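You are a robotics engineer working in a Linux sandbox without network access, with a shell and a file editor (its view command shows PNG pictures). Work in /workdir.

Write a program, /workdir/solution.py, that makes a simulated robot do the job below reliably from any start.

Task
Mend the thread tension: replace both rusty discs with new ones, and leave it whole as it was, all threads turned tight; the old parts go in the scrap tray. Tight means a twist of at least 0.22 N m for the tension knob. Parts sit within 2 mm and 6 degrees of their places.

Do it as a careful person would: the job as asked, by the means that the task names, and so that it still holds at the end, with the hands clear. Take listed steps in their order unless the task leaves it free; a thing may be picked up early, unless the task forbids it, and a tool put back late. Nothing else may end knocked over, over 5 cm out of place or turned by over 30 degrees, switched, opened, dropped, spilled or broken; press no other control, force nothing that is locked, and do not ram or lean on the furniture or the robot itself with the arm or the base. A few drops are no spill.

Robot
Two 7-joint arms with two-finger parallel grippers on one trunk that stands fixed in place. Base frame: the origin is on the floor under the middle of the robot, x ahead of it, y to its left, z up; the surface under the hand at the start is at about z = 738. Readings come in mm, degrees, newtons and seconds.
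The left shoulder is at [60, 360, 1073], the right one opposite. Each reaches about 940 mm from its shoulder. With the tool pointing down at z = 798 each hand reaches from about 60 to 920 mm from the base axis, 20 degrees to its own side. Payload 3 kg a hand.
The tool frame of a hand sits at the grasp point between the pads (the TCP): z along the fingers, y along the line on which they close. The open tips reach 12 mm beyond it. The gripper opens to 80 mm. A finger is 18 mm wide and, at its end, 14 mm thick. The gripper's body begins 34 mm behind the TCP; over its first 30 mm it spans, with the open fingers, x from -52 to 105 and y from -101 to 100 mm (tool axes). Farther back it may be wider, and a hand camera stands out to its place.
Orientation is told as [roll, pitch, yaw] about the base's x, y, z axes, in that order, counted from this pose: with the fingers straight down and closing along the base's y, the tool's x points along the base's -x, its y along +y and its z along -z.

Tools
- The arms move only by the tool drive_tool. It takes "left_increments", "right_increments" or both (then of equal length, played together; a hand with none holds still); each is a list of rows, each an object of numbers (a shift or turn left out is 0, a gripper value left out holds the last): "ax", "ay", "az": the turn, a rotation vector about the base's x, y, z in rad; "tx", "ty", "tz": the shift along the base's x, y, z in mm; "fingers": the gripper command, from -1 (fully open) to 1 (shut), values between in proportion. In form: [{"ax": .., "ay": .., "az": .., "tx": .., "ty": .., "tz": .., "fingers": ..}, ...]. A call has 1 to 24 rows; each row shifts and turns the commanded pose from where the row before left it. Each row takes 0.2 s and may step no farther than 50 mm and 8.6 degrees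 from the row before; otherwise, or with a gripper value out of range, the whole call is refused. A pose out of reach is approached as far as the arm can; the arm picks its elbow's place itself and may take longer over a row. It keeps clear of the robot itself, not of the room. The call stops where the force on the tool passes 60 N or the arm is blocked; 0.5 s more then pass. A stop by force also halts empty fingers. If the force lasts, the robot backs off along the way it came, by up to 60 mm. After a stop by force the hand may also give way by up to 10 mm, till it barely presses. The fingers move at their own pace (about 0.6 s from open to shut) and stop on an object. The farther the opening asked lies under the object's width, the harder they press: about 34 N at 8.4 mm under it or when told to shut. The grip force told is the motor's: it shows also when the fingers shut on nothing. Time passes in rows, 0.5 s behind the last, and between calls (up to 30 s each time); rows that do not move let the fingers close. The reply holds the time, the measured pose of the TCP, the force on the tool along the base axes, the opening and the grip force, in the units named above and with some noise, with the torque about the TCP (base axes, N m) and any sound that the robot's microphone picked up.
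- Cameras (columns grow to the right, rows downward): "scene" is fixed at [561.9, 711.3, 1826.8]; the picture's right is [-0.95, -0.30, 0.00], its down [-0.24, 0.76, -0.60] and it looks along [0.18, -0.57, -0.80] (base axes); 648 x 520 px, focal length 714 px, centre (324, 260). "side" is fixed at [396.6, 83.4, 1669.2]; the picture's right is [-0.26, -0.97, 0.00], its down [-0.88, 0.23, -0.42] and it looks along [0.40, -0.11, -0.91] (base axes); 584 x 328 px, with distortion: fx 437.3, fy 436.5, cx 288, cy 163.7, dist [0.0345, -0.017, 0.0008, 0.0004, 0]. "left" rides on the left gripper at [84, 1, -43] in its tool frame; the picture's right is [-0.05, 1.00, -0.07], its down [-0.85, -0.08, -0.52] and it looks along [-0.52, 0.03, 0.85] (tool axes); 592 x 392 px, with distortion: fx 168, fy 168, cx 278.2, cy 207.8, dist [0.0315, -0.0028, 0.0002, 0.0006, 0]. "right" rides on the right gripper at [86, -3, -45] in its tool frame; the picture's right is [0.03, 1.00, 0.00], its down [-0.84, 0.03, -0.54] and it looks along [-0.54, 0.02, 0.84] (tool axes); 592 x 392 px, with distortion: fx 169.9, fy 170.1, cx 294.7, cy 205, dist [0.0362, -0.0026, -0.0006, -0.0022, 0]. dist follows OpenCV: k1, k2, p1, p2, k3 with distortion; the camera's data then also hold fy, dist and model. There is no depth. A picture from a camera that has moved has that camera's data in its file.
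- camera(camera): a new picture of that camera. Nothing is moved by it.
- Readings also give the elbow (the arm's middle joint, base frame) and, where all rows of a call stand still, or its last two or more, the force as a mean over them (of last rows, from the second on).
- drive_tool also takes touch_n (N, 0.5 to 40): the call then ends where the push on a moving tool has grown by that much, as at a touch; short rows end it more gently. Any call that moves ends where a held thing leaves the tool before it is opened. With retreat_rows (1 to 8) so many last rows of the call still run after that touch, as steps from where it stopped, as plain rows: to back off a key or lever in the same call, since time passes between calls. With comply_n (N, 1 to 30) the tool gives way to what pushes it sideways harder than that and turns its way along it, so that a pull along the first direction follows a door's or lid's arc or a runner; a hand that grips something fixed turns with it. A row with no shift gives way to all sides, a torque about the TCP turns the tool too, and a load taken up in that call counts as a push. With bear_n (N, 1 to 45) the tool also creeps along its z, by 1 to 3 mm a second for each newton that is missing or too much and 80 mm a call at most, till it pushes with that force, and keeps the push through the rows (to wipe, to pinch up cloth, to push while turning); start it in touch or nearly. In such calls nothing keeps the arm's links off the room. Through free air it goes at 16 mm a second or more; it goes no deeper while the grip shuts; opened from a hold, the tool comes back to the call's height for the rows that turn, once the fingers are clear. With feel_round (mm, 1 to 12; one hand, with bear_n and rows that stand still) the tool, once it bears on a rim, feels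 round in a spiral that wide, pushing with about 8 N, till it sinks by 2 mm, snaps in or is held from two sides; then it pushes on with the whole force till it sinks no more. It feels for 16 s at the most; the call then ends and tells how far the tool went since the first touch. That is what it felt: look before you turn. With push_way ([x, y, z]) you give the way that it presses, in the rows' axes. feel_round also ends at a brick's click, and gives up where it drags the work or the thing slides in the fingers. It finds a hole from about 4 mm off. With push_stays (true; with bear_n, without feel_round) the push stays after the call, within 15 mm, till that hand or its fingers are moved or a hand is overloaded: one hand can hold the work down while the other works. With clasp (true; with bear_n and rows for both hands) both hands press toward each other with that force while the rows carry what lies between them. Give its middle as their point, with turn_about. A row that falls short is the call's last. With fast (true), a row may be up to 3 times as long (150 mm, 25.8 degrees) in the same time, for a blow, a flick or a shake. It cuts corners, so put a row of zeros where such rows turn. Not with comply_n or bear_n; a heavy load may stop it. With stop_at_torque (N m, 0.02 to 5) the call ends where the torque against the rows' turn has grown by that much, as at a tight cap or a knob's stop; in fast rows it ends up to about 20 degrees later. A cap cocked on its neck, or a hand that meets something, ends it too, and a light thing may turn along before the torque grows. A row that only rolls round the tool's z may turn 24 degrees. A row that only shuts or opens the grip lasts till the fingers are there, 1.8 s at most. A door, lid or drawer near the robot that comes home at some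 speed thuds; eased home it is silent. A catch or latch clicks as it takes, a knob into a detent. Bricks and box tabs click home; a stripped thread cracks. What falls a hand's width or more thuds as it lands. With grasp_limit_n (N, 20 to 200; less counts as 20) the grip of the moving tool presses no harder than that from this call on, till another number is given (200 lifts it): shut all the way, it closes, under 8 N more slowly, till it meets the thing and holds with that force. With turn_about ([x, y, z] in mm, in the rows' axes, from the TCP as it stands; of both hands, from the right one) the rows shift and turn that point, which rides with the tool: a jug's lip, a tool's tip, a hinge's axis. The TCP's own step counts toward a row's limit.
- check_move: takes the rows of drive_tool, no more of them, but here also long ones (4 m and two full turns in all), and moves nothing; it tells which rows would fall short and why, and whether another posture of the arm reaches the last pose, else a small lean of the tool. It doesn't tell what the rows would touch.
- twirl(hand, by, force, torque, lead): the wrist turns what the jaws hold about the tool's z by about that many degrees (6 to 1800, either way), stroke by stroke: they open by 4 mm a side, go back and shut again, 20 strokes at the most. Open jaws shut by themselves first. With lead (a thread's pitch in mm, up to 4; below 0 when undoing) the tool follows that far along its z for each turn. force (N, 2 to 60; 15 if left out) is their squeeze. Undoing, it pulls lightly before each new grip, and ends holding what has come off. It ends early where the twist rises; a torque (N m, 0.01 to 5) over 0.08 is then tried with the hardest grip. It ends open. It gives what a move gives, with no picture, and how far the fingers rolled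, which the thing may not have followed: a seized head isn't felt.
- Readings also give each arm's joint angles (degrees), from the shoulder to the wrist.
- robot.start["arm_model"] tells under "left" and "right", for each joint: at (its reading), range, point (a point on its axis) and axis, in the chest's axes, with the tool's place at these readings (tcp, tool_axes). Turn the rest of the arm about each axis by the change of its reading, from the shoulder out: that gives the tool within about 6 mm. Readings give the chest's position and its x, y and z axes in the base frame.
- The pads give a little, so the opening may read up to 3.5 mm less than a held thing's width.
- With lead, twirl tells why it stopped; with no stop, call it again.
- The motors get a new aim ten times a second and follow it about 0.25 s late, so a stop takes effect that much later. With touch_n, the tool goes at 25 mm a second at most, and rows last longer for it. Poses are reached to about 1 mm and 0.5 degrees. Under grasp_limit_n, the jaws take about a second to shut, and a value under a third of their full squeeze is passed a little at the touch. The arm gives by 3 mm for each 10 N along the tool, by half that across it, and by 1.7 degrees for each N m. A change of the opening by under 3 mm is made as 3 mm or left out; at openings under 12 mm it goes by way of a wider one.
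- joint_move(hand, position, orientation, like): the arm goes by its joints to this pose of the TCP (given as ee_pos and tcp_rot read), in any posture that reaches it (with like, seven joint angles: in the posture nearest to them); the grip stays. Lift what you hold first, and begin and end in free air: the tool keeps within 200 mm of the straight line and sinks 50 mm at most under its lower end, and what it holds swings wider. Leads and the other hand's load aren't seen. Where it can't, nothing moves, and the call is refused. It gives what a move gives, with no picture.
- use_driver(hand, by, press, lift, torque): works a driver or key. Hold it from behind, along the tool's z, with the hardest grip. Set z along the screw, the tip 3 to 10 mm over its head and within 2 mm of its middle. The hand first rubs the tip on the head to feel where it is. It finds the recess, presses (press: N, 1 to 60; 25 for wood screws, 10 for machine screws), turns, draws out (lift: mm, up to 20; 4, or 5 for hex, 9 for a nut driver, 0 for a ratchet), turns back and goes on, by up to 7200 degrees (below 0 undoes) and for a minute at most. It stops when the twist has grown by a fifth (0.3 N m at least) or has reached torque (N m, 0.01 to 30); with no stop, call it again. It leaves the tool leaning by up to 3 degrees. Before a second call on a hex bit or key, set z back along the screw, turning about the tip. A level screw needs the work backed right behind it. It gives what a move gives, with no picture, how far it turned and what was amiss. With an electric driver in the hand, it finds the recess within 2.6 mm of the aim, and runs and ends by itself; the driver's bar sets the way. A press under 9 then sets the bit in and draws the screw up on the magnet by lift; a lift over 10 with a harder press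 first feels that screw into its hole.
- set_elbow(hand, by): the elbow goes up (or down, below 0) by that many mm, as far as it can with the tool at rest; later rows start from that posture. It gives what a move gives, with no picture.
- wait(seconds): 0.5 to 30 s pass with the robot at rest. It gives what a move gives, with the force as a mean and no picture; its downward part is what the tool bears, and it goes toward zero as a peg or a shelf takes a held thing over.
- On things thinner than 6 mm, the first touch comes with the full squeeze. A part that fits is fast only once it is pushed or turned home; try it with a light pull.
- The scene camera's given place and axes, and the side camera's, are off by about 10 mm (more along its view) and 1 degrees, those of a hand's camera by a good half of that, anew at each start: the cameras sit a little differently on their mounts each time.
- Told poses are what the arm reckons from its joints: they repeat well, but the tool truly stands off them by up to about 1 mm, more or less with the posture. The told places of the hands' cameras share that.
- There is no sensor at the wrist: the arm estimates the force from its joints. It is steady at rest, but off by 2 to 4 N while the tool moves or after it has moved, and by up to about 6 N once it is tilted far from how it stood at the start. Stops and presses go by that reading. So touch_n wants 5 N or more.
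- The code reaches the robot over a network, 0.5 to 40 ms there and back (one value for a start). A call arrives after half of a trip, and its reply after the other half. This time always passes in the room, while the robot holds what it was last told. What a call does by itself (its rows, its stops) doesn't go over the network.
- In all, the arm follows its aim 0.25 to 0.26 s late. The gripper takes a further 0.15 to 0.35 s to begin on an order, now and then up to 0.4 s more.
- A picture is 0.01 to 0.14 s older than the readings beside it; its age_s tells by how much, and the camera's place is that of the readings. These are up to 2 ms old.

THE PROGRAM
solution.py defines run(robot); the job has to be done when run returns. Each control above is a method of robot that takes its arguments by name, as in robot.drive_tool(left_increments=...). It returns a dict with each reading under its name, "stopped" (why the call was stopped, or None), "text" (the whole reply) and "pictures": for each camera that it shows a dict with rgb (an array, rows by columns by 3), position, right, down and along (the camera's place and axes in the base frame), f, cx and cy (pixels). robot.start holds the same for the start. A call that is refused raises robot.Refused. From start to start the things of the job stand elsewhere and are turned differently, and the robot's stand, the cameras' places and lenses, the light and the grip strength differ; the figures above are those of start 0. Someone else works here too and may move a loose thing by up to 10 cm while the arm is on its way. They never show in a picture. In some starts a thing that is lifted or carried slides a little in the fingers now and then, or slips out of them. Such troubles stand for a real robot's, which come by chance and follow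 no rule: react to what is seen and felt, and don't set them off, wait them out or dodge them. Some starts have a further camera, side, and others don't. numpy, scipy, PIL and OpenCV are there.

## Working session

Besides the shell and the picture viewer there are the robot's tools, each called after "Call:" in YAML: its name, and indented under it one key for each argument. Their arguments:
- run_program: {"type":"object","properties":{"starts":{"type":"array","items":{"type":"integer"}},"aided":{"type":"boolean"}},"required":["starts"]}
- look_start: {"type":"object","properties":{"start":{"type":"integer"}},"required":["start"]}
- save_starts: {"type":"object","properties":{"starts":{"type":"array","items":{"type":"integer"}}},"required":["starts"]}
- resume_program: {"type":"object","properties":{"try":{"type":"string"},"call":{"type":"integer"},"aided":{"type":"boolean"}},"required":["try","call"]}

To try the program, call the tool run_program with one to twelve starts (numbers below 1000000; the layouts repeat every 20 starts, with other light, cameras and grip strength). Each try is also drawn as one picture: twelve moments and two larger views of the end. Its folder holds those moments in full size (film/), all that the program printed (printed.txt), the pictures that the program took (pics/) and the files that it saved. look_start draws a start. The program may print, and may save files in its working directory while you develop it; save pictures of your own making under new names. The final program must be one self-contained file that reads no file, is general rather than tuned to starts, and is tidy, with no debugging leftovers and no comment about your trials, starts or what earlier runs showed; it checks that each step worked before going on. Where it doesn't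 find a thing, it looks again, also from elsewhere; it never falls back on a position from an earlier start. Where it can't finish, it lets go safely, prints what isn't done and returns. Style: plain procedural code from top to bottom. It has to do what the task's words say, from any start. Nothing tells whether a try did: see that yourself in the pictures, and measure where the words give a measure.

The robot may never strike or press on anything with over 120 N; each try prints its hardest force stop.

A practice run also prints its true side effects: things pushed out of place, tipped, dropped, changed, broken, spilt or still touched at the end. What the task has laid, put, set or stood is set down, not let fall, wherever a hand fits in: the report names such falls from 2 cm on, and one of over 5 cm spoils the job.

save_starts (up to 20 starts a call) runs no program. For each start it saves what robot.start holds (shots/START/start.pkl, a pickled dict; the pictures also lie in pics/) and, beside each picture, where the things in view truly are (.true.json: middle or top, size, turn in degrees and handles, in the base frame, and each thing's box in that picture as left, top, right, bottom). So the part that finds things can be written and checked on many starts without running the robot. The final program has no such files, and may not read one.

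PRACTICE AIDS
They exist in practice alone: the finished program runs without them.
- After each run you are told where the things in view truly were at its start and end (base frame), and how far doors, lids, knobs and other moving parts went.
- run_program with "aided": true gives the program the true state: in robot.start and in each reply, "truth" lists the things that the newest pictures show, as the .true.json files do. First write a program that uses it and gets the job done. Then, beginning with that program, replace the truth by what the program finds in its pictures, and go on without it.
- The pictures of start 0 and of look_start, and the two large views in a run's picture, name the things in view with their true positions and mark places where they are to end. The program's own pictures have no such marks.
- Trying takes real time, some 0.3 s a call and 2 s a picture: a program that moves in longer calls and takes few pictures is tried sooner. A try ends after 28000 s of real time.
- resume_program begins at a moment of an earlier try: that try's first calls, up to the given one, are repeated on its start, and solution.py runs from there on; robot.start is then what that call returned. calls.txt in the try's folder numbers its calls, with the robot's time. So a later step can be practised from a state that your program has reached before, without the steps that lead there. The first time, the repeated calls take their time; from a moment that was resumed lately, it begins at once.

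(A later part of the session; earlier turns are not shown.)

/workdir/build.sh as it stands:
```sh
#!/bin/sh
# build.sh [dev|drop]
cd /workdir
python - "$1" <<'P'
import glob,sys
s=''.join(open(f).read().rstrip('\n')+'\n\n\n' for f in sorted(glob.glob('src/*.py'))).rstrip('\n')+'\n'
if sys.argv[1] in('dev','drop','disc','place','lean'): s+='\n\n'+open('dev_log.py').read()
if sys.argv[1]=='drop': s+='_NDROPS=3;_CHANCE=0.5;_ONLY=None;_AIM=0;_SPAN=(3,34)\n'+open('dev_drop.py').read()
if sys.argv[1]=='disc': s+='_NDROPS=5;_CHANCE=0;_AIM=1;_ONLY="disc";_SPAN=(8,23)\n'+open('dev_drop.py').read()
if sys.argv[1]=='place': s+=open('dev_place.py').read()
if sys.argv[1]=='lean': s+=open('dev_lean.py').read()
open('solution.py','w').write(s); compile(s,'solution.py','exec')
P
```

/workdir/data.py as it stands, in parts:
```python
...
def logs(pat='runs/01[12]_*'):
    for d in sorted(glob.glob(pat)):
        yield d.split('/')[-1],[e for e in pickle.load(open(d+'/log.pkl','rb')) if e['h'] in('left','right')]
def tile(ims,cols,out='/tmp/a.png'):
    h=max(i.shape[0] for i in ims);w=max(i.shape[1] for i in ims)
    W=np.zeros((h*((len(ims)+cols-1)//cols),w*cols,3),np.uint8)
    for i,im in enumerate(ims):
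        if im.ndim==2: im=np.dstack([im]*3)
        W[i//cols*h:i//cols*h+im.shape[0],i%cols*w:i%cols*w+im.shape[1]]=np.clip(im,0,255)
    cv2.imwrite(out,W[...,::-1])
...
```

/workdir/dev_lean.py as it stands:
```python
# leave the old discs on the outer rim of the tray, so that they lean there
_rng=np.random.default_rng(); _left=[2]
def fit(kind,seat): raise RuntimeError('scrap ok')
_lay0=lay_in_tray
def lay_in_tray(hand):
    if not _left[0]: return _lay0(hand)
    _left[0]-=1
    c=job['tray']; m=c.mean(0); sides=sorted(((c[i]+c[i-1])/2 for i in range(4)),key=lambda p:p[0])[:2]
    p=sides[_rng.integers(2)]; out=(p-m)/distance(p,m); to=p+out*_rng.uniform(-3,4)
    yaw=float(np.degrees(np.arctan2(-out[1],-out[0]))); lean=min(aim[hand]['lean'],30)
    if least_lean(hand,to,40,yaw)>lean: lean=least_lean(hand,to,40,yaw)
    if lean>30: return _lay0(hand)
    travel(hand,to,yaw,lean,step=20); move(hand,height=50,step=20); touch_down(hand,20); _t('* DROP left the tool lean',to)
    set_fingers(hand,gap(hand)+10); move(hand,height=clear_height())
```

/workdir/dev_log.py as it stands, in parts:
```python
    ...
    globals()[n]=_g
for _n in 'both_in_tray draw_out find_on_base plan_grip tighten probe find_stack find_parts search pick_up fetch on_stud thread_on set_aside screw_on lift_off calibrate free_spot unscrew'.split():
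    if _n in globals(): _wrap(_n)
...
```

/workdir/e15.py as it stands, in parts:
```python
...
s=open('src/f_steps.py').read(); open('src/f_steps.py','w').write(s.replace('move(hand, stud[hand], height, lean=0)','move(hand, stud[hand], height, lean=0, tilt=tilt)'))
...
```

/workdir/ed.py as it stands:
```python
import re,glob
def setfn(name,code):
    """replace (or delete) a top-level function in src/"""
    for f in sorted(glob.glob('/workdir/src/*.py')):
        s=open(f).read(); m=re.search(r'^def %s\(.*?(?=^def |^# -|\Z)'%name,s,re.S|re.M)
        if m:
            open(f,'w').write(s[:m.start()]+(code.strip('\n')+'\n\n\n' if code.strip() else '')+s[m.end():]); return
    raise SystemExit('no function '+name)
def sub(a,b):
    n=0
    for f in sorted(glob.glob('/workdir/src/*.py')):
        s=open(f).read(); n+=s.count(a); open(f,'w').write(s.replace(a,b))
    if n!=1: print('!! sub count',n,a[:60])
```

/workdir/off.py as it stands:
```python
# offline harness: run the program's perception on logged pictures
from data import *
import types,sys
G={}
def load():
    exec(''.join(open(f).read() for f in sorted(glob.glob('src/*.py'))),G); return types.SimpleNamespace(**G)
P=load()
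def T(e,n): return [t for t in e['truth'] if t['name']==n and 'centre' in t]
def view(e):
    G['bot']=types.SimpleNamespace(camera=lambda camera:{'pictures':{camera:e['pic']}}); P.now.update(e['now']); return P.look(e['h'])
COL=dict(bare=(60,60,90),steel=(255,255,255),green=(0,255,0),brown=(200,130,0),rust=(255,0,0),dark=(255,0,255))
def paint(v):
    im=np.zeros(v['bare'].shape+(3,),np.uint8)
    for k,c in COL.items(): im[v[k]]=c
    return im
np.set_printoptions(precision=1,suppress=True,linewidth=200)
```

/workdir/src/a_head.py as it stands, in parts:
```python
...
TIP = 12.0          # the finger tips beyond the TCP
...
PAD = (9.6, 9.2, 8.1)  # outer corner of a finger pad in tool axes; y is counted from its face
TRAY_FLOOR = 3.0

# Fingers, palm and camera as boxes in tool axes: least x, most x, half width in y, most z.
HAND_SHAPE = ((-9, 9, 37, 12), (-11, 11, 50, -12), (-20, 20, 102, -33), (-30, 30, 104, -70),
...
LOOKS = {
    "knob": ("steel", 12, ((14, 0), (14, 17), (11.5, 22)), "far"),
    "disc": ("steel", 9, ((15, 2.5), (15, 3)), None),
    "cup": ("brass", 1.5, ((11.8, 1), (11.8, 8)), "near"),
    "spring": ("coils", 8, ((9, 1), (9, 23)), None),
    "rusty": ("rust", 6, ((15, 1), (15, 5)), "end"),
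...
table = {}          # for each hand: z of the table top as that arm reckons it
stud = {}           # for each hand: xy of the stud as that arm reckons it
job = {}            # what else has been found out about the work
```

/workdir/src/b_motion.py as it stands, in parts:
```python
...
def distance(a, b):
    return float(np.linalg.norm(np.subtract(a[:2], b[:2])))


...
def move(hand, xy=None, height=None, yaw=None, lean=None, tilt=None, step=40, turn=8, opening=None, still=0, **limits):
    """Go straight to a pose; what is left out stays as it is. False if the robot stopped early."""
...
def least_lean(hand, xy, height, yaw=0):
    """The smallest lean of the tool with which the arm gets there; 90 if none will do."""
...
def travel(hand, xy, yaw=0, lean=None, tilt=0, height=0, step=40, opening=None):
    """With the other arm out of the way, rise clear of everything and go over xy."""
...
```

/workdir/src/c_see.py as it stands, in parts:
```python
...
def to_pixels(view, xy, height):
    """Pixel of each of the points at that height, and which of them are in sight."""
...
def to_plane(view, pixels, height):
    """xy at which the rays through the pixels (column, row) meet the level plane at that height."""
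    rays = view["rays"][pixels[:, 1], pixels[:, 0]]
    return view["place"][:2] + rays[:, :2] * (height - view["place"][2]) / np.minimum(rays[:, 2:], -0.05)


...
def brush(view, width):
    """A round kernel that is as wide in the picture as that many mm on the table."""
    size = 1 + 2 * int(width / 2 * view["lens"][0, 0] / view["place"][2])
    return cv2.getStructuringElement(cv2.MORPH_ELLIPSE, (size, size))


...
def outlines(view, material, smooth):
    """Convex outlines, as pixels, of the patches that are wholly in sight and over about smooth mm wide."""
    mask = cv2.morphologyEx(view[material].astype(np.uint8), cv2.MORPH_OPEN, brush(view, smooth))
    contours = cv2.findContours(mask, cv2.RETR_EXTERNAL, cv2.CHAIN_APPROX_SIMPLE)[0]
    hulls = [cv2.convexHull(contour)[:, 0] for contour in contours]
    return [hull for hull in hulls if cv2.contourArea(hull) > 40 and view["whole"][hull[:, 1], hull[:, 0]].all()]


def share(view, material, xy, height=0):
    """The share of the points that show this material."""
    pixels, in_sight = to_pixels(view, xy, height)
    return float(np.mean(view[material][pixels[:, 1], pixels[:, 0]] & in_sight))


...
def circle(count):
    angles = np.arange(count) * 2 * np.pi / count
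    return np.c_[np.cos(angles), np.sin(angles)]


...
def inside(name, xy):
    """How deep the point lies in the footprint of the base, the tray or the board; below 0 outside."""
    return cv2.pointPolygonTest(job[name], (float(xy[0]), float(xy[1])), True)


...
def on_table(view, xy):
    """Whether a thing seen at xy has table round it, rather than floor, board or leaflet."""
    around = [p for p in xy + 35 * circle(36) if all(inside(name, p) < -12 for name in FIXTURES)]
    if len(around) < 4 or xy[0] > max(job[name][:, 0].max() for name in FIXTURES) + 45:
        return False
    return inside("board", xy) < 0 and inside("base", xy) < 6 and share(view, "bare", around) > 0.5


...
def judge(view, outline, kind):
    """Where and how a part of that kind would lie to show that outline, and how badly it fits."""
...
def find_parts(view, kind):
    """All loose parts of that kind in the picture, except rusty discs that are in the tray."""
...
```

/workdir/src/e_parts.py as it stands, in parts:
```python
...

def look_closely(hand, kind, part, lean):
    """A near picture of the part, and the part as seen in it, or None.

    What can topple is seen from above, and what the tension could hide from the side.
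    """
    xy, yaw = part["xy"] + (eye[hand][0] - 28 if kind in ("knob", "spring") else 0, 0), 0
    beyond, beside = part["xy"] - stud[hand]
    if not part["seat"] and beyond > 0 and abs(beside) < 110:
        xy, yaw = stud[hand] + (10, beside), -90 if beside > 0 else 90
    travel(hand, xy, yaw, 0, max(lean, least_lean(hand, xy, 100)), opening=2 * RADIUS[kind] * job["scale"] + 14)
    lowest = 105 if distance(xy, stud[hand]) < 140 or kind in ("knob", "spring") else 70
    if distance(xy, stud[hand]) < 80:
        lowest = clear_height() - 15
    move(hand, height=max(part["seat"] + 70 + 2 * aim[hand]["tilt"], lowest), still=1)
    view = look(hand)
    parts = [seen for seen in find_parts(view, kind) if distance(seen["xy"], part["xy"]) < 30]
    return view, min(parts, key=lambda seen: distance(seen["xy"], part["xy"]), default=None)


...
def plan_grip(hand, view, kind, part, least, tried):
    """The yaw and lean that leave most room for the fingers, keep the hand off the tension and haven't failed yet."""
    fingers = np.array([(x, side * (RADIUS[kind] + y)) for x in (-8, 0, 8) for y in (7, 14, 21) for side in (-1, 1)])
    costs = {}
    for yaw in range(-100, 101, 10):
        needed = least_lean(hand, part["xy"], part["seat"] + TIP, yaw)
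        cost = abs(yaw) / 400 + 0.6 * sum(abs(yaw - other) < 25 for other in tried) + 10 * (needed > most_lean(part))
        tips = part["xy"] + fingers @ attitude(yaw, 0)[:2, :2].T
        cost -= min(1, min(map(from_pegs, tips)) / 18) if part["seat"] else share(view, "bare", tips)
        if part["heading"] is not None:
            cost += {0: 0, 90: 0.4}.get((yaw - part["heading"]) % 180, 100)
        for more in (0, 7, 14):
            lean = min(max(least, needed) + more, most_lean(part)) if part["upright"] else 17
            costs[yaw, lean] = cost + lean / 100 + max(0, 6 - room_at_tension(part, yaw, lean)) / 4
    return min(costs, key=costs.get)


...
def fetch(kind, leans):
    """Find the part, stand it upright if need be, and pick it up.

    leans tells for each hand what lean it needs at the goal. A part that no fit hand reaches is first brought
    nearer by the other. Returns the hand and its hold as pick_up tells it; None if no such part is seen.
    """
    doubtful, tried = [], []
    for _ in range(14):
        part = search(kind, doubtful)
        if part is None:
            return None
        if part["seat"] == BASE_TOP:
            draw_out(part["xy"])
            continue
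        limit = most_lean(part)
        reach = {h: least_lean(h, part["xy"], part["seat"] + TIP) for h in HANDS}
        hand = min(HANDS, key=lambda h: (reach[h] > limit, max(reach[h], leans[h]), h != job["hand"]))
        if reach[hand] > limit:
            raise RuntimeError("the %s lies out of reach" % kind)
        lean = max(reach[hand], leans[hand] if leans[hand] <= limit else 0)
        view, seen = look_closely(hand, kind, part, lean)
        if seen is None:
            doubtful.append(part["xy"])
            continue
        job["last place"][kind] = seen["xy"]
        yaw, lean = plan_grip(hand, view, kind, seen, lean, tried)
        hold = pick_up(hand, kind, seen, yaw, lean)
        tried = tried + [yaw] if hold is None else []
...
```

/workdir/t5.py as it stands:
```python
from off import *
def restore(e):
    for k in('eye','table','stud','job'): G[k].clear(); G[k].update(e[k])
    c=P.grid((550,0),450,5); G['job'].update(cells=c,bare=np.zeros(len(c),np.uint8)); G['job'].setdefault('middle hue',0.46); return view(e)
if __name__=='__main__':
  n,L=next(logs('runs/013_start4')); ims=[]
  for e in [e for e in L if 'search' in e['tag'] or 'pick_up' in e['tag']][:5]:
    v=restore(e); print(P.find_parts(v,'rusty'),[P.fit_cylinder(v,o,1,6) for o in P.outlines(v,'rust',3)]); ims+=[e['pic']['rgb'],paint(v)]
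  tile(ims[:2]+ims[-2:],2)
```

View /tmp/a.png

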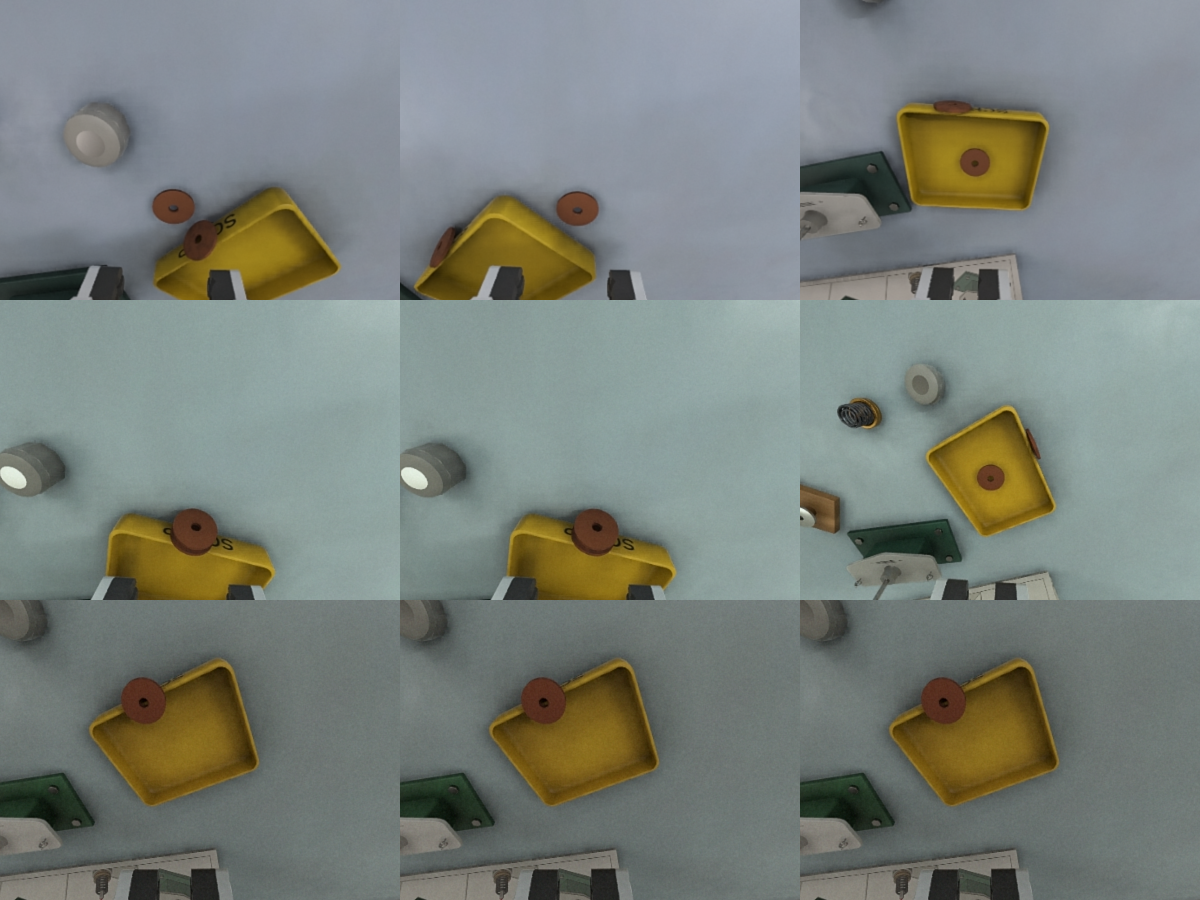

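```bash
cd /workdir && python - <<'E'
import glob,json,collections
H={}
for f in glob.glob('shots/*/pics/*.true.json')+glob.glob('shots/*/*.true.json'):
    d=json.load(open(f)); d=d if isinstance(d,list) else d.get('things',d)
    for t in d:
        if t['name']=='scrap tray' and len(t.get('size',[]))==3: H[f.split('/')[1]]=t['size']
print(len(H),collections.Counter(s[2] for s in H.values()))
E
python - <<'E'
import sys; sys.path.insert(0,'/workdir')
from ed import *
sub('TRAY_FLOOR = 3.0\n','TRAY_FLOOR = 3.0\nTRAY_RIM = 26.0     # a little over the height of the tray\n')
sub('''def look_closely(''','''def topple(hand, xy):
    """Brush outward over the tray's rim, so that a disc which leans on it at xy lies down on the table."""
    outward = (xy - job["tray"].mean(0)) / distance(xy, job["tray"].mean(0))
    lean = max(least_lean(hand, xy + along * outward, TRAY_RIM + TIP) for along in (-30, 20))
    travel(hand, xy - 30 * outward, lean=lean, opening=0)
    if move(hand, height=TRAY_RIM + TIP + lean / 8, step=5, touch_n=8):
        move(hand, xy + 20 * outward, step=3, touch_n=8)


def look_closely(''')
sub('''    doubtful, tried = [], []
''','''    doubtful, tried, toppled = [], [], False
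''')
sub('''        lean = max(reach[hand], leans[hand] if''','''        if kind == "rusty" and inside("tray", part["xy"]) > -10 and not (toppled and part["upright"]):
            topple(hand, part["xy"])
            toppled = True
            continue
        lean = max(reach[hand], leans[hand] if''')
E
cd /workdir && sed -i "s/_rng.uniform(-3,4)/_rng.uniform(0,5)/" dev_lean.py && sed -i "s/'both_in_tray draw_out/'topple both_in_tray draw_out/" dev_log.py && ./build.sh lean
```

```text
58 Counter({24.0: 31, 23.0: 15, 25.0: 12})
```

Call:
run_program:
  starts: [272,241,249,250]
  aided: true

```text
start 272: the program ran to its end; ended at 517 s after 338 calls; force stops 0; side effects: none; picture: runs/059_start272/film.png
truly, at the start (base frame, mm): tension disc middle [582.0, -275.0, 756.0], turned -78.0 degrees; tension disc middle [610.0, -338.0, 756.0], turned 131.0 degrees; spring cup middle [659.0, -76.0, 805.0], turned -94.0 degrees; tension spring middle [659.0, -76.0, 817.0], turned -94.0 degrees; tension knob middle [659.0, -76.0, 842.0], turned -48.0 degrees; rusty disc middle [659.0, -76.0, 795.0], turned -94.0 degrees; rusty disc middle [659.0, -76.0, 799.0], turned -94.0 degrees; scrap tray top [610.0, 116.0, 738.0], turned -132.0 degrees; scrap tray middle [610.0, 116.0, 746.0], turned -132.0 degrees; peg board middle [596.0, -306.0, 748.0], turned -66.0 degrees; leaflet middle [833.0, -22.0, 864.0], turned -93.0 degrees
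truly, at the end (base frame, mm): tension disc middle [582.0, -275.0, 756.0], turned -78.0 degrees; tension disc middle [610.0, -338.0, 756.0], turned 131.0 degrees; spring cup middle [480.0, -75.0, 738.0], turned -94.0 degrees; tension spring middle [480.0, -75.0, 751.0], turned -95.0 degrees; tension knob middle [479.0, 6.0, 745.0], turned -135.0 degrees; rusty disc middle [622.0, 122.0, 744.0], turned -76.0 degrees; rusty disc middle [620.0, 121.0, 740.0], turned -78.0 degrees; scrap tray top [620.0, 121.0, 738.0], turned -132.0 degrees; peg board middle [596.0, -306.0, 748.0], turned -66.0 degrees
Stopped: scrap ok
Not done: the tension is not whole and tight with two new discs.

start 241: the program ran to its end; ended at 460 s after 266 calls; force stops 0; side effects: none; picture: runs/059_start241/film.png
truly, at the start (base frame, mm): tension disc middle [834.0, -202.0, 756.0], turned -64.0 degrees; tension disc middle [846.0, -269.0, 756.0], turned -71.0 degrees; spring cup middle [782.0, 11.0, 805.0], turned -76.0 degrees; tension spring middle [782.0, 11.0, 818.0], turned -76.0 degrees; tension knob middle [782.0, 11.0, 843.0], turned 109.0 degrees; rusty disc middle [782.0, 11.0, 795.0], turned -76.0 degrees; rusty disc middle [782.0, 11.0, 799.0], turned -76.0 degrees; scrap tray top [706.0, 194.0, 739.0], turned -43.0 degrees; scrap tray middle [706.0, 194.0, 747.0], turned -43.0 degrees
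truly, at the end (base frame, mm): tension disc middle [834.0, -202.0, 756.0], turned -64.0 degrees; tension disc middle [846.0, -269.0, 756.0], turned -71.0 degrees; spring cup middle [601.0, 10.0, 739.0], turned -76.0 degrees; tension spring middle [601.0, 10.0, 752.0], turned -75.0 degrees; tension knob middle [600.0, 91.0, 746.0], turned -160.0 degrees; rusty disc middle [715.0, 190.0, 745.0], turned -116.0 degrees; rusty disc middle [709.0, 191.0, 741.0], turned -99.0 degrees; scrap tray top [711.0, 192.0, 739.0], turned -43.0 degrees
Stopped: scrap ok
Not done: the tension is not whole and tight with two new discs.

start 249: the program ran to its end; ended at 503 s after 311 calls; force stops 0; side effects: none; picture: runs/059_start249/film.png
truly, at the start (base frame, mm): tension disc middle [654.0, 55.0, 761.0], turned 69.0 degrees; tension disc middle [628.0, -9.0, 761.0], turned 82.0 degrees; spring cup middle [714.0, 165.0, 810.0], turned -78.0 degrees; tension spring middle [714.0, 165.0, 823.0], turned -78.0 degrees; tension knob middle [714.0, 165.0, 847.0], turned -36.0 degrees; rusty disc middle [714.0, 165.0, 800.0], turned -78.0 degrees; rusty disc middle [714.0, 165.0, 804.0], turned -78.0 degrees; scrap tray top [600.0, 322.0, 743.0], turned -104.0 degrees; scrap tray middle [600.0, 322.0, 751.0], turned -104.0 degrees; peg board middle [641.0, 23.0, 753.0], turned -111.0 degrees
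truly, at the end (base frame, mm): tension disc middle [654.0, 55.0, 761.0], turned 69.0 degrees; tension disc middle [628.0, -9.0, 761.0], turned 82.0 degrees; spring cup middle [535.0, 160.0, 744.0], turned -77.0 degrees; tension spring middle [535.0, 160.0, 756.0], turned -78.0 degrees; tension knob middle [515.0, 225.0, 751.0], turned 51.0 degrees; rusty disc middle [609.0, 321.0, 745.0], turned 86.0 degrees; rusty disc middle [609.0, 321.0, 749.0], turned 111.0 degrees; scrap tray top [609.0, 324.0, 743.0], turned -104.0 degrees; scrap tray middle [609.0, 324.0, 751.0], turned -104.0 degrees
Stopped: scrap ok
Not done: the tension is not whole and tight with two new discs.

start 250: the program ran to its end; ended at 501 s after 318 calls; force stops 0; side effects: none; picture: runs/059_start250/film.png
truly, at the start (base frame, mm): tension disc middle [824.0, -113.0, 771.0], turned -81.0 degrees; tension disc middle [826.0, -181.0, 771.0], turned -97.0 degrees; spring cup middle [748.0, 55.0, 821.0], turned -79.0 degrees; tension spring middle [748.0, 55.0, 833.0], turned -79.0 degrees; tension knob middle [748.0, 55.0, 858.0], turned 55.0 degrees; rusty disc middle [748.0, 55.0, 810.0], turned -79.0 degrees; rusty disc middle [748.0, 55.0, 814.0], turned -79.0 degrees; scrap tray top [654.0, 241.0, 753.0], turned -65.0 degrees; scrap tray middle [654.0, 241.0, 762.0], turned -65.0 degrees; peg board middle [825.0, -147.0, 763.0], turned -89.0 degrees
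truly, at the end (base frame, mm): 
Stopped: scrap ok
Not done: the tension is not whole and tight with two new discs.
```

```bash
cd /workdir && for s in 272 241 249 250; do echo == $s; awk '/DROP/{f=1} f' runs/059_start$s/trace.txt | grep -E 'DROP|\* topple|pick_up \(|# pic.*both_in|\* both_in' | sed -E 's/(n_disc|ng_cup|spring|n_knob|_board)\[[^]]*\][0-9]* ?//g; s/\{view\}, rusty, //; s/ e \[[^]]*\]//; s/Tz.*STOP/STOP/' | cut -c1-170 | head -20; done
```

```text
== 272
267.9 * DROP left the tool lean [558.8  67.1]
301.5 * topple (right, [561.8  75.9]) -> None
321.5 * pick_up (right, rusty, {xy:[547.7  53. ] seat:0 misfit:0.41 upright:True heading:None}, 30, 0) -> [ -0.3   0.  -12.3]
333.0 * DROP left the tool lean [570.  157.4]
348.2 * pick_up (right, rusty, {xy:[567.6 161.4] seat:0 misfit:0.45 upright:True heading:None}, -30, 0) -> None
359.4 * pick_up (right, rusty, {xy:[567.1 161.1] seat:0 misfit:0.68 upright:True heading:None}, -60, 0) -> None
369.9 * pick_up (right, rusty, {xy:[567.3 161.5] seat:0 misfit:0.35 upright:True heading:None}, 0, 0) -> None
381.7 * pick_up (right, rusty, {xy:[567.1 161.4] seat:0 misfit:0.55 upright:True heading:None}, 100, 0) -> None
395.2 * pick_up (right, rusty, {xy:[567.6 161.2] seat:0 misfit:0.38 upright:True heading:None}, 30, 0) -> None
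407.1 * pick_up (right, rusty, {xy:[567.4 161.3] seat:0 misfit:0.28 upright:True heading:None}, 60, 0) -> None
421.9 * pick_up (right, rusty, {xy:[567.  161.6] seat:0 misfit:0.30 upright:True heading:None}, -90, 0) -> None
442.2 * pick_up (right, rusty, {xy:[567.4 161.6] seat:0 misfit:0.53 upright:True heading:None}, -30, 0) -> [  0.    0.  -12.5]
502.5 # pic 42 left both_in_tray y_disc[621,122,744]180 y_disc[620,122,740]180 p_tray[619,121,746] 
512.7 * both_in_tray () -> True
== 241
271.6 * DROP left the tool lean [658.1 239.3]
303.5 * pick_up (left, rusty, {xy:[648.4 254. ] seat:0 misfit:0.23 upright:True heading:None}, -20, 0) -> None
323.5 * pick_up (left, rusty, {xy:[647.9 253.8] seat:0 misfit:0.18 upright:True heading:None}, -50, 0) -> [ -0.1   0.  -12.5]
335.4 * DROP left the tool lean [664.2 147.3]
351.7 * topple (left, [664.4 144.7]) -> None
373.7 * pick_up (left, rusty, {xy:[666.2 144.6] seat:0 misfit:0.44 upright:True heading:None}, 50, 0) -> [  0.2   0.  -12.9]
446.1 # pic 30 left both_in_tray y_disc[714,191,745]180 y_disc[709,191,741]180 p_tray[710,192,747]
454.9 * both_in_tray () -> True
== 249
285.5 * DROP left the tool lean [582.8 246.7]
324.3 * pick_up (left, rusty, {xy:[577.3 218.9] seat:0 misfit:1.15 upright:True heading:None}, 50, 0) -> [  0.7   0.  -13. ]
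334.0 * DROP left the tool lean [583.9 251. ]
351.5 * topple (left, [583.5 245.7]) -> None
363.3 * pick_up (left, rusty, {xy:[584.4 246.7] seat:0 misfit:0.50 upright:True heading:None}, 50, 7) -> None
375.7 * pick_up (left, rusty, {xy:[584.3 246.4] seat:0 misfit:0.49 upright:True heading:None}, -80, 0) -> None
388.4 * pick_up (left, rusty, {xy:[584.3 246.5] seat:0 misfit:0.47 upright:True heading:None}, 90, 0) -> None
399.7 * pick_up (left, rusty, {xy:[584.3 246.5] seat:0 misfit:0.36 upright:True heading:None}, 0, 0) -> None
410.2 * pick_up (left, rusty, {xy:[584.6 246.2] seat:0 misfit:0.27 upright:True heading:None}, -50, 0) -> None
430.1 * pick_up (left, rusty, {xy:[585.1 246.1] seat:0 misfit:0.17 upright:True heading:None}, -90, 0) -> [  1.1   0.  -12.7]
490.9 # pic 37 left both_in_tray y_disc[608,321,745] y_disc[608,321,749] p_tray[608,324,751] 
499.1 * both_in_tray () -> True
== 250
253.9 * DROP left the tool lean [604.3 210.6]
289.1 * topple (left, [596.1 204. ]) -> None
302.1 * pick_up (left, rusty, {xy:[596.8 206.1] seat:0 misfit:0.60 upright:True heading:None}, 10, 0) -> None
313.0 * pick_up (left, rusty, {xy:[597. 206.] seat:0 misfit:0.69 upright:True heading:None}, 40, 0) -> None
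323.4 * pick_up (left, rusty, {xy:[596.2 205.9] seat:0 misfit:0.85 upright:True heading:None}, -20, 0) -> None
341.2 * pick_up (left, rusty, {xy:[596.  205.6] seat:0 misfit:0.79 upright:True heading:None}, 10, 0) -> [  0.    0.  -12.9]
350.4 * DROP left the tool lean [599.8 214. ]
368.6 * topple (left, [596.4 210.1]) -> None
390.9 * pick_up (left, rusty, {xy:[596.6 213.6] seat:0 misfit:1.59 upright:True heading:None}, 20, 0) -> [ -0.7   0.  -13. ]
427.9 * pick_up (left, rusty, {xy:[568.4 196.1] seat:0 misfit:0.51 upright:True heading:None}, 0, 0) -> [  0.3   0.  -13.1]
487.5 # pic 45 left both_in_tray
495.9 * both_in_tray () -> True
```

```bash
cd /workdir && python - <<'E'
from ed import *
sub('''    costs = {}
    for yaw in range(-100''','''    side_of_wall = 1 if inside("tray", part["xy"]) > 8 else -1
    costs = {}
    for yaw in range(-100''')
sub('''        if part["heading"] is not None:
            cost +=''','''        cost += max(0, 8 - min(side_of_wall * inside("tray", tip) for tip in tips)) / 20
        if part["heading"] is not None:
            cost +=''')
E
cat > t45.py <<'E'
from t5 import *
for s in(272,241,249,250):
    n,L=next(logs('runs/059_start%d'%s)); o=[]
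    for i,e in enumerate(L):
        if 'look_closely' not in e['tag']: continue
        v=restore(e); tr=T(e,'scrap tray')
        for p in P.find_parts(v,'rusty')[:1]:
            o.append((P.plan_grip(e['h'],v,'rusty',p,0,[])[0],tr and int(tr[0]['yaw']%90),tr and tr[0]['centre'][:2]))
    print(s,o)
E
python t45.py; ./build.sh lean
```

```text
272 [(40, 48, [611.0, 116.0]), (-40, 48, [612.0, 117.0]), (-40, 48, [614.0, 117.0]), (-40, 48, [615.0, 117.0]), (-40, 48, [616.0, 118.0]), (-40, 48, [616.0, 119.0]), (-40, 48, [617.0, 119.0]), (-40, 48, [618.0, 120.0]), (-40, 48, [618.0, 121.0])]
241 [(-40, 47, [707.0, 193.0]), (-40, 47, [708.0, 193.0]), (50, 47, [709.0, 193.0])]
249 [(50, 76, [601.0, 323.0]), (-90, 76, [602.0, 323.0]), (-90, 76, [602.0, 323.0]), (-90, 75, [603.0, 322.0]), (-90, 76, [605.0, 324.0]), (-90, 76, [605.0, 324.0]), (-90, 76, [606.0, 324.0])]
250 [(30, 25, [654.0, 241.0]), (30, 25, [655.0, 241.0]), (30, 26, [656.0, 241.0]), (30, 26, [656.0, 241.0]), (30, 26, [658.0, 241.0]), (0, 26, [658.0, 241.0])]
```

Call:
run_program:
  starts: [272,249,250]
  aided: true

```text
start 272: the program ran to its end; ended at 443 s after 262 calls; force stops 0; side effects: none; picture: runs/060_start272/film.png
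truly, at the start (base frame, mm): tension disc middle [582.0, -275.0, 756.0], turned -78.0 degrees; tension disc middle [610.0, -338.0, 756.0], turned 131.0 degrees; spring cup middle [659.0, -76.0, 805.0], turned -94.0 degrees; tension spring middle [659.0, -76.0, 817.0], turned -94.0 degrees; tension knob middle [659.0, -76.0, 842.0], turned -48.0 degrees; rusty disc middle [659.0, -76.0, 795.0], turned -94.0 degrees; rusty disc middle [659.0, -76.0, 799.0], turned -94.0 degrees; scrap tray top [610.0, 116.0, 738.0], turned -132.0 degrees; scrap tray middle [610.0, 116.0, 746.0], turned -132.0 degrees; peg board middle [596.0, -306.0, 748.0], turned -66.0 degrees; leaflet middle [833.0, -22.0, 864.0], turned -93.0 degrees
truly, at the end (base frame, mm): tension disc middle [582.0, -275.0, 756.0], turned -78.0 degrees; tension disc middle [610.0, -338.0, 756.0], turned 131.0 degrees; spring cup middle [481.0, -75.0, 738.0], turned -94.0 degrees; tension spring middle [481.0, -75.0, 751.0], turned -94.0 degrees; tension knob middle [481.0, 6.0, 745.0], turned -135.0 degrees; rusty disc middle [614.0, 119.0, 744.0], turned -70.0 degrees; rusty disc middle [612.0, 119.0, 740.0], turned -76.0 degrees; scrap tray top [615.0, 118.0, 738.0], turned -132.0 degrees; peg board middle [596.0, -306.0, 748.0], turned -66.0 degrees
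Stopped: scrap ok
Not done: the tension is not whole and tight with two new discs.

start 249: the program ran to its end; ended at 473 s after 288 calls; force stops 0; side effects: none; picture: runs/060_start249/film.png
truly, at the start (base frame, mm): tension disc middle [654.0, 55.0, 761.0], turned 69.0 degrees; tension disc middle [628.0, -9.0, 761.0], turned 82.0 degrees; spring cup middle [714.0, 165.0, 810.0], turned -78.0 degrees; tension spring middle [714.0, 165.0, 823.0], turned -78.0 degrees; tension knob middle [714.0, 165.0, 847.0], turned -36.0 degrees; rusty disc middle [714.0, 165.0, 800.0], turned -78.0 degrees; rusty disc middle [714.0, 165.0, 804.0], turned -78.0 degrees; scrap tray top [600.0, 322.0, 743.0], turned -104.0 degrees; scrap tray middle [600.0, 322.0, 751.0], turned -104.0 degrees; peg board middle [641.0, 23.0, 753.0], turned -111.0 degrees
truly, at the end (base frame, mm): tension disc middle [654.0, 55.0, 761.0], turned 69.0 degrees; tension disc middle [628.0, -9.0, 761.0], turned 82.0 degrees; spring cup middle [535.0, 160.0, 744.0], turned -77.0 degrees; tension spring middle [535.0, 160.0, 756.0], turned -78.0 degrees; tension knob middle [514.0, 225.0, 751.0], turned 55.0 degrees; rusty disc middle [602.0, 319.0, 745.0], turned 66.0 degrees; rusty disc middle [608.0, 319.0, 749.0], turned -20.0 degrees; scrap tray top [607.0, 322.0, 743.0], turned -104.0 degrees; scrap tray middle [607.0, 322.0, 751.0], turned -104.0 degrees
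Stopped: scrap ok
Not done: the tension is not whole and tight with two new discs.

start 250: the program ran to its end; ended at 431 s after 255 calls; force stops 0; side effects: none; picture: runs/060_start250/film.png
truly, at the start (base frame, mm): tension disc middle [824.0, -113.0, 771.0], turned -81.0 degrees; tension disc middle [826.0, -181.0, 771.0], turned -97.0 degrees; spring cup middle [748.0, 55.0, 821.0], turned -79.0 degrees; tension spring middle [748.0, 55.0, 833.0], turned -79.0 degrees; tension knob middle [748.0, 55.0, 858.0], turned 55.0 degrees; rusty disc middle [748.0, 55.0, 810.0], turned -79.0 degrees; rusty disc middle [748.0, 55.0, 814.0], turned -79.0 degrees; scrap tray top [654.0, 241.0, 753.0], turned -65.0 degrees; scrap tray middle [654.0, 241.0, 762.0], turned -65.0 degrees; peg board middle [825.0, -147.0, 763.0], turned -89.0 degrees
truly, at the end (base frame, mm): tension disc middle [824.0, -113.0, 771.0], turned -81.0 degrees; tension disc middle [826.0, -181.0, 771.0], turned -97.0 degrees; spring cup middle [565.0, 55.0, 754.0], turned -79.0 degrees; tension spring middle [565.0, 55.0, 766.0], turned -79.0 degrees; tension knob middle [565.0, 135.0, 761.0], turned -35.0 degrees; rusty disc middle [656.0, 236.0, 759.0], turned -102.0 degrees; rusty disc middle [650.0, 236.0, 755.0], turned -110.0 degrees; scrap tray top [655.0, 240.0, 753.0], turned -64.0 degrees; scrap tray middle [655.0, 240.0, 762.0], turned -64.0 degrees
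Stopped: scrap ok
Not done: the tension is not whole and tight with two new discs.
```

```bash
cd /workdir && cat > t46.py <<'E'
from t5 import *
n,L=next(logs('runs/057_start272')); ims=[]
for e in L[-9:]:
    v=restore(e); tr=[t['centre'] for t in T(e,'tension disc')]
    print(e['tag'][:12],v['place'],tr)
    for w in(9,18,24):
      for o in P.outlines(v,'steel',w):
        sp=P.to_plane(v,o,10)
        if P.distance(sp.mean(0),P.stud['left'])<150 and np.ptp(sp,axis=0).max()<80:
            p=P.judge(v,o,'disc'); print('  ',w,p['xy'],round(p['misfit'],1),P.on_table(v,p['xy']))
    ims+=[e['pic']['rgb'],paint(v)]
tile(ims[-4:],2)
E
python t46.py
```

```text
search<fetch [556.  -39.2 191.8] [[659.0, -76.0, 795.0], [724.0, -38.0, 736.0]]
search<fetch [453.8 -85.  278.5] [[659.0, -76.0, 795.0], [724.0, -38.0, 736.0]]
search<fetch [543.6  84.9 218.3] [[659.0, -76.0, 795.0], [724.0, -38.0, 736.0]]
search<fetch [313.7 215.2 285.8] [[659.0, -76.0, 795.0], [724.0, -38.0, 736.0]]
search<fetch [ 543.8 -255.4  219.4] [[659.0, -76.0, 795.0], [724.0, -38.0, 736.0]]
search<fetch [ 314.7 -208.6  279.3] [[659.0, -76.0, 795.0], [724.0, -38.0, 736.0]]
search<fetch [573.7 -85.6 192.5] [[659.0, -76.0, 795.0], [724.0, -38.0, 736.0]]
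search<fetch [ 667.8 -202.1  192.5] [[659.0, -76.0, 795.0], [724.0, -38.0, 736.0]]
   9 [ 627.1 -130.2] 10.1 False
search<fetch [651.   49.6 193.2] [[659.0, -76.0, 795.0], [724.0, -38.0, 736.0]]
```

View /tmp/a.png

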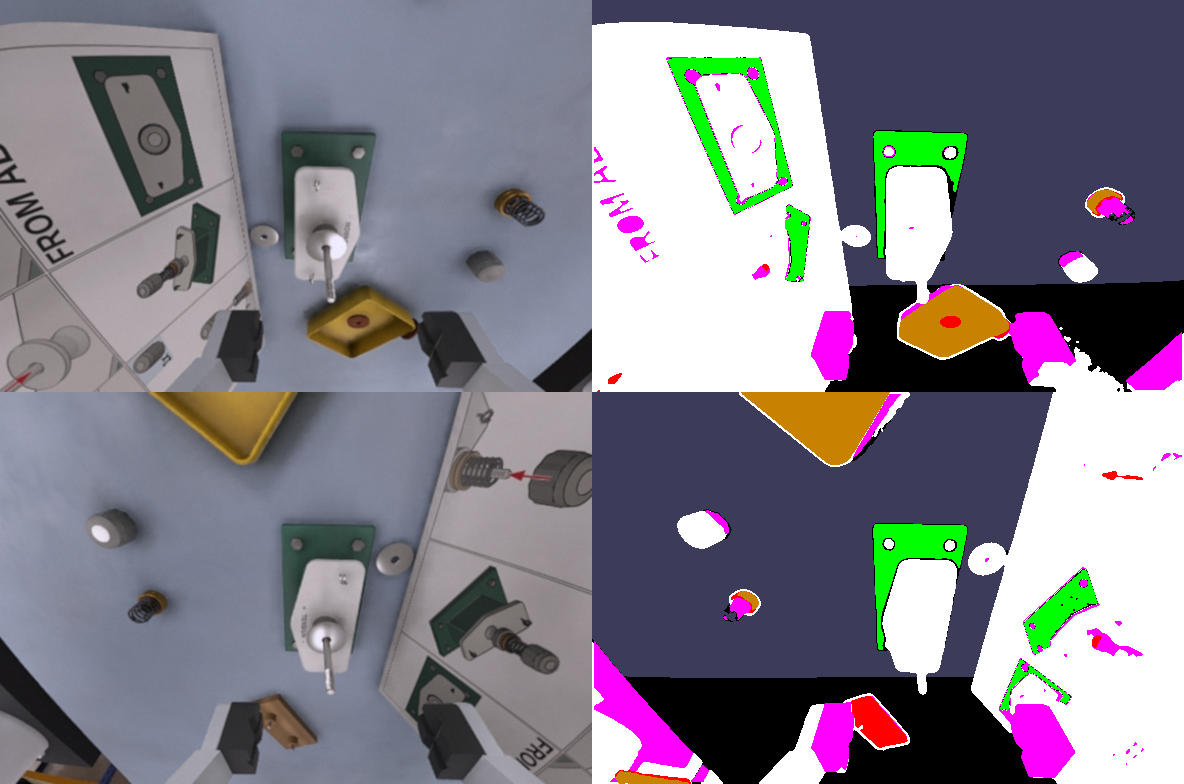

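```bash
cd /workdir && cat > t47.py <<'E'
from t5 import *
import multiprocessing as mp,re,collections
cv2.setNumThreads(1)
old=G['outlines']
def new(view, material, smooth):
    kernel = P.brush(view, smooth)
    cores = cv2.erode(view[material].astype(np.uint8), kernel)
    if material == "steel":
        count, labels = cv2.connectedComponents(cores)
        cores = [(labels == label).astype(np.uint8) for label in range(1, count)]
    else: cores=[cores]
    contours = [c for core in cores for c in cv2.findContours(cv2.dilate(core, kernel), cv2.RETR_EXTERNAL, cv2.CHAIN_APPROX_SIMPLE)[0]]
    hulls = [cv2.convexHull(contour)[:, 0] for contour in contours]
    return [hull for hull in hulls if cv2.contourArea(hull) > 40 and view["whole"][hull[:, 1], hull[:, 0]].all()]
def f(d):
    n,L=next(logs(d)); o=[]; c=0
    for i,e in enumerate(L):
        if not e['tag'].startswith(('search','look_closely')) or not e['truth'] or 'fit' not in e['tag']: continue
        try:
            v=restore(e)
            if np.shape(G['job']['tray'])!=(4,2): return 0,[]
        except Exception: continue
        for kind,name in(('disc','tension disc'),('knob','tension knob')):
            a=old(v,*P.LOOKS[kind][:2]); b=new(v,*P.LOOKS[kind][:2]); c+=1
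            if sorted(map(lambda h:h.tobytes(),a))==sorted(map(lambda h:h.tobytes(),b)): continue
            r=[]
            for fn in(old,new):
                G['outlines']=fn; ps=P.find_parts(v,kind); good=sum(any(P.distance(p['xy'],t['centre'])<12 for t in T(e,name)) for p in ps); r.append((good,len(ps)-good))
            G['outlines']=old
            if r[0]!=r[1]: o.append((n,i,kind,*r))
    return c,o
if __name__=='__main__':
    D=[x[:-8] for x in sorted(glob.glob('runs/0[4-5]*/log.pkl'))]
    with mp.Pool(2) as p: R=p.map(f,D,1)
    print(len(D),sum(r[0] for r in R)); R=sum([r[1] for r in R],[])
    for r in R[:40]: print(r)
E
time python t47.py
```

```text
48 2310
('047_start220', 26, 'knob', (1, 0), (1, 1))
('047_start222', 87, 'disc', (0, 0), (0, 1))
('048_start231', 38, 'disc', (0, 0), (1, 0))
('048_start231', 38, 'knob', (1, 0), (1, 2))
('048_start231', 43, 'disc', (0, 1), (1, 1))
('048_start231', 43, 'knob', (1, 0), (1, 2))
('048_start235', 47, 'knob', (1, 1), (1, 0))
('048_start235', 74, 'knob', (1, 1), (1, 0))
('048_start235', 81, 'knob', (1, 1), (1, 0))
('049_start239', 29, 'disc', (0, 1), (0, 2))
('049_start239', 37, 'disc', (0, 1), (0, 2))
('049_start239', 45, 'disc', (0, 1), (0, 2))
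('050_start236', 35, 'disc', (0, 0), (1, 0))
('050_start240', 39, 'knob', (0, 1), (0, 0))
('056_start265', 39, 'knob', (0, 2), (0, 1))
('056_start266', 34, 'knob', (1, 1), (1, 0))
('057_start266', 39, 'knob', (1, 1), (1, 0))
('057_start266', 42, 'knob', (0, 2), (0, 1))
('057_start272', 60, 'knob', (1, 0), (1, 1))
('057_start272', 63, 'knob', (1, 1), (1, 0))
('057_start272', 70, 'knob', (1, 0), (1, 1))
real	1m16.393s
user	2m25.062s
sys	0m4.652s
```

```bash
cd /workdir && cat > t48.py <<'E'
from t47 import *
n,L=next(logs('runs/057_start272'))
for e in L[-2:]:
    v=restore(e)
    for o in new(v,'steel',9):
        sp=P.to_plane(v,o,10)
        if P.distance(sp.mean(0),(724,-38))<30:
            p=P.judge(v,o,'disc'); xy=p['xy']; around=[q for q in xy+35*P.circle(36) if all(P.inside(k,q)<-12 for k in P.FIXTURES)]
            print(p,P.on_table(v,xy),len(around),P.share(v,'bare',around))
ims=[]
for d,i,k in(('047_start222',87,'disc'),('049_start239',29,'disc'),('048_start231',43,'disc'),('057_start266',42,'knob'),('048_start235',47,'knob'),('057_start272',60,'knob')):
    n,L=next(logs('runs/'+d)); e=L[i]; v=restore(e); im=e['pic']['rgb'].copy()
    for fn,col,r in((old,(255,0,0),20),(new,(0,0,255),25)):
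        G['outlines']=fn
        for p in P.find_parts(v,k):
            cv2.circle(im,tuple(map(int,P.to_pixels(v,[p['xy']],p['seat'])[0][0])),r,col,1); print(d,i,fn.__name__,p['xy'],round(p['seat']),round(p['misfit'],1))
    G['outlines']=old; ims.append(cv2.resize(lab(im,d+k),None,fx=.7,fy=.7,interpolation=cv2.INTER_AREA))
tile(ims,3)
E
python t48.py
```

```text
047_start222 87 new [ 804.3 -116.6] 10 2.4
049_start239 29 outlines [594.6 -36.9] 0 2.1
049_start239 29 new [594.6 -36.9] 0 2.1
049_start239 29 new [ 637.4 -383.9] 10 2.9
048_start231 43 outlines [604.5 179.5] 0 1.7
048_start231 43 new [602.1 128.8] 0 0.8
048_start231 43 new [604.5 179.5] 0 1.7
057_start266 42 outlines [709.1 -52.3] 0 0.8
057_start266 42 outlines [545.8  16.3] 0 2.8
057_start266 42 new [709.1 -52.3] 0 0.8
048_start235 47 outlines [458. -72.] 0 2.3
048_start235 47 outlines [456.7  21. ] 0 1.0
048_start235 47 new [456.7  21. ] 0 1.0
057_start272 60 outlines [481.7   5.1] 0 0.5
057_start272 60 new [481.7   5.1] 0 0.5
057_start272 60 new [722.  -32.9] 0 1.5
```

View /tmp/a.png

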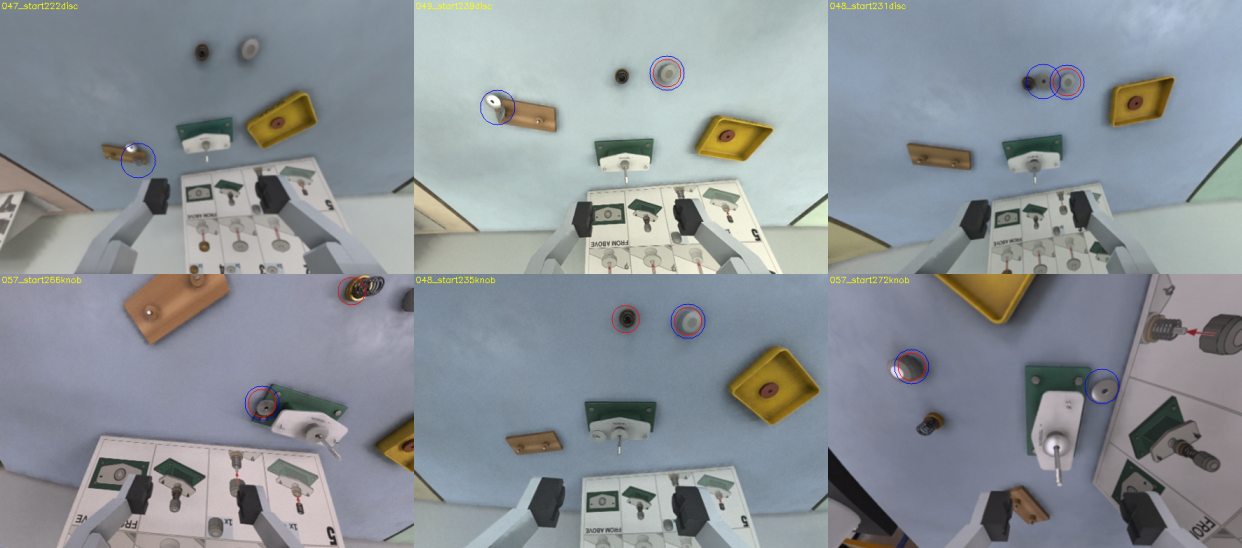

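```bash
cd /workdir && python - <<'E'
from ed import *
setfn('outlines','''
def outlines(view, material, smooth):
    """Convex outlines, as pixels, of the patches that are wholly in sight and over about smooth mm wide."""
    kernel = brush(view, smooth)
    count, cores = 2, cv2.erode(view[material].astype(np.uint8), kernel)
    if material == "steel":  # things that only touch are kept apart
        count, cores = cv2.connectedComponents(cores)
    hulls = []
    for label in range(1, count):
        mask = cv2.dilate((cores == label).astype(np.uint8), kernel)
        contours = cv2.findContours(mask, cv2.RETR_EXTERNAL, cv2.CHAIN_APPROX_SIMPLE)[0]
        hulls += [cv2.convexHull(contour)[:, 0] for contour in contours]
    return [hull for hull in hulls if cv2.contourArea(hull) > 40 and view["whole"][hull[:, 1], hull[:, 0]].all()]
''')
E
cat > t49.py <<'E'
from t5 import *
import multiprocessing as mp
cv2.setNumThreads(1)
def f(d):
    n,L=next(logs(d)); o=[]; c=0; K=P.LOOKS['disc']
    for i,e in enumerate(L):
        if not e['tag'].startswith(('search','look_closely')) or not e['truth'] or 'fit' not in e['tag']: continue
        try:
            v=restore(e)
            if np.shape(G['job']['tray'])!=(4,2): return 0,[]
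        except Exception: continue
        r=[]; c+=1
        for w in(9,12):
            P.LOOKS['disc']=(K[0],w,*K[2:]); ps=P.find_parts(v,'disc'); good=sum(any(P.distance(p['xy'],t['centre'])<12 for t in T(e,'tension disc')) for p in ps); r.append((good,len(ps)-good))
        if r[0]!=r[1]: o.append((n,i,e['tag'][:6],*r))
    return c,o
if __name__=='__main__':
    D=[x[:-8] for x in sorted(glob.glob('runs/0[4-5]*/log.pkl'))]
    with mp.Pool(2) as p: R=p.map(f,D,1)
    print(len(D),sum(r[0] for r in R)); R=sum([r[1] for r in R],[])
    for r in R[:40]: print(r)
E
time python t49.py
```

```text
48 1155
('047_start222', 24, 'search', (1, 1), (2, 1))
('047_start222', 38, 'search', (0, 2), (1, 2))
('047_start222', 52, 'search', (0, 2), (1, 2))
('047_start222', 66, 'search', (0, 1), (1, 1))
('047_start222', 73, 'search', (0, 1), (1, 1))
('047_start222', 83, 'search', (1, 0), (2, 0))
('047_start222', 87, 'search', (0, 1), (2, 0))
('047_start222', 97, 'search', (2, 0), (1, 0))
('047_start225', 22, 'look_c', (2, 0), (1, 0))
('048_start235', 29, 'search', (0, 1), (0, 0))
('048_start235', 47, 'search', (0, 0), (0, 1))
('048_start235', 74, 'search', (0, 1), (0, 0))
('048_start235', 95, 'search', (0, 0), (0, 1))
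('048_start235', 102, 'search', (0, 0), (0, 1))
('049_start237', 44, 'search', (1, 0), (0, 0))
('049_start237', 45, 'look_c', (1, 0), (0, 0))
('049_start237', 46, 'search', (1, 0), (0, 0))
('049_start237', 50, 'search', (1, 0), (0, 0))
('049_start237', 53, 'look_c', (2, 0), (1, 0))
('049_start237', 54, 'search', (2, 0), (0, 0))
('049_start237', 55, 'look_c', (1, 0), (0, 0))
('049_start237', 56, 'search', (2, 0), (1, 0))
('049_start237', 57, 'look_c', (2, 0), (1, 0))
('049_start237', 58, 'search', (2, 0), (1, 0))
('049_start237', 62, 'search', (2, 0), (1, 0))
('049_start237', 65, 'look_c', (1, 0), (0, 0))
('049_start237', 66, 'search', (2, 0), (1, 0))
('049_start237', 70, 'search', (2, 0), (1, 0))
('049_start237', 73, 'look_c', (1, 0), (0, 0))
('049_start237', 74, 'search', (2, 0), (1, 0))
('049_start237', 78, 'search', (2, 0), (1, 0))
('049_start237', 81, 'look_c', (1, 0), (0, 0))
('049_start237', 82, 'search', (2, 0), (1, 0))
('049_start237', 86, 'search', (2, 0), (1, 0))
('049_start237', 89, 'look_c', (1, 0), (0, 0))
('049_start237', 90, 'search', (2, 0), (1, 0))
('049_start237', 94, 'search', (2, 0), (1, 0))
('049_start237', 97, 'look_c', (1, 0), (0, 0))
('049_start237', 98, 'search', (2, 0), (1, 0))
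('049_start237', 102, 'search', (2, 0), (1, 0))
real	1m33.815s
user	3m0.073s
sys	0m4.430s
```

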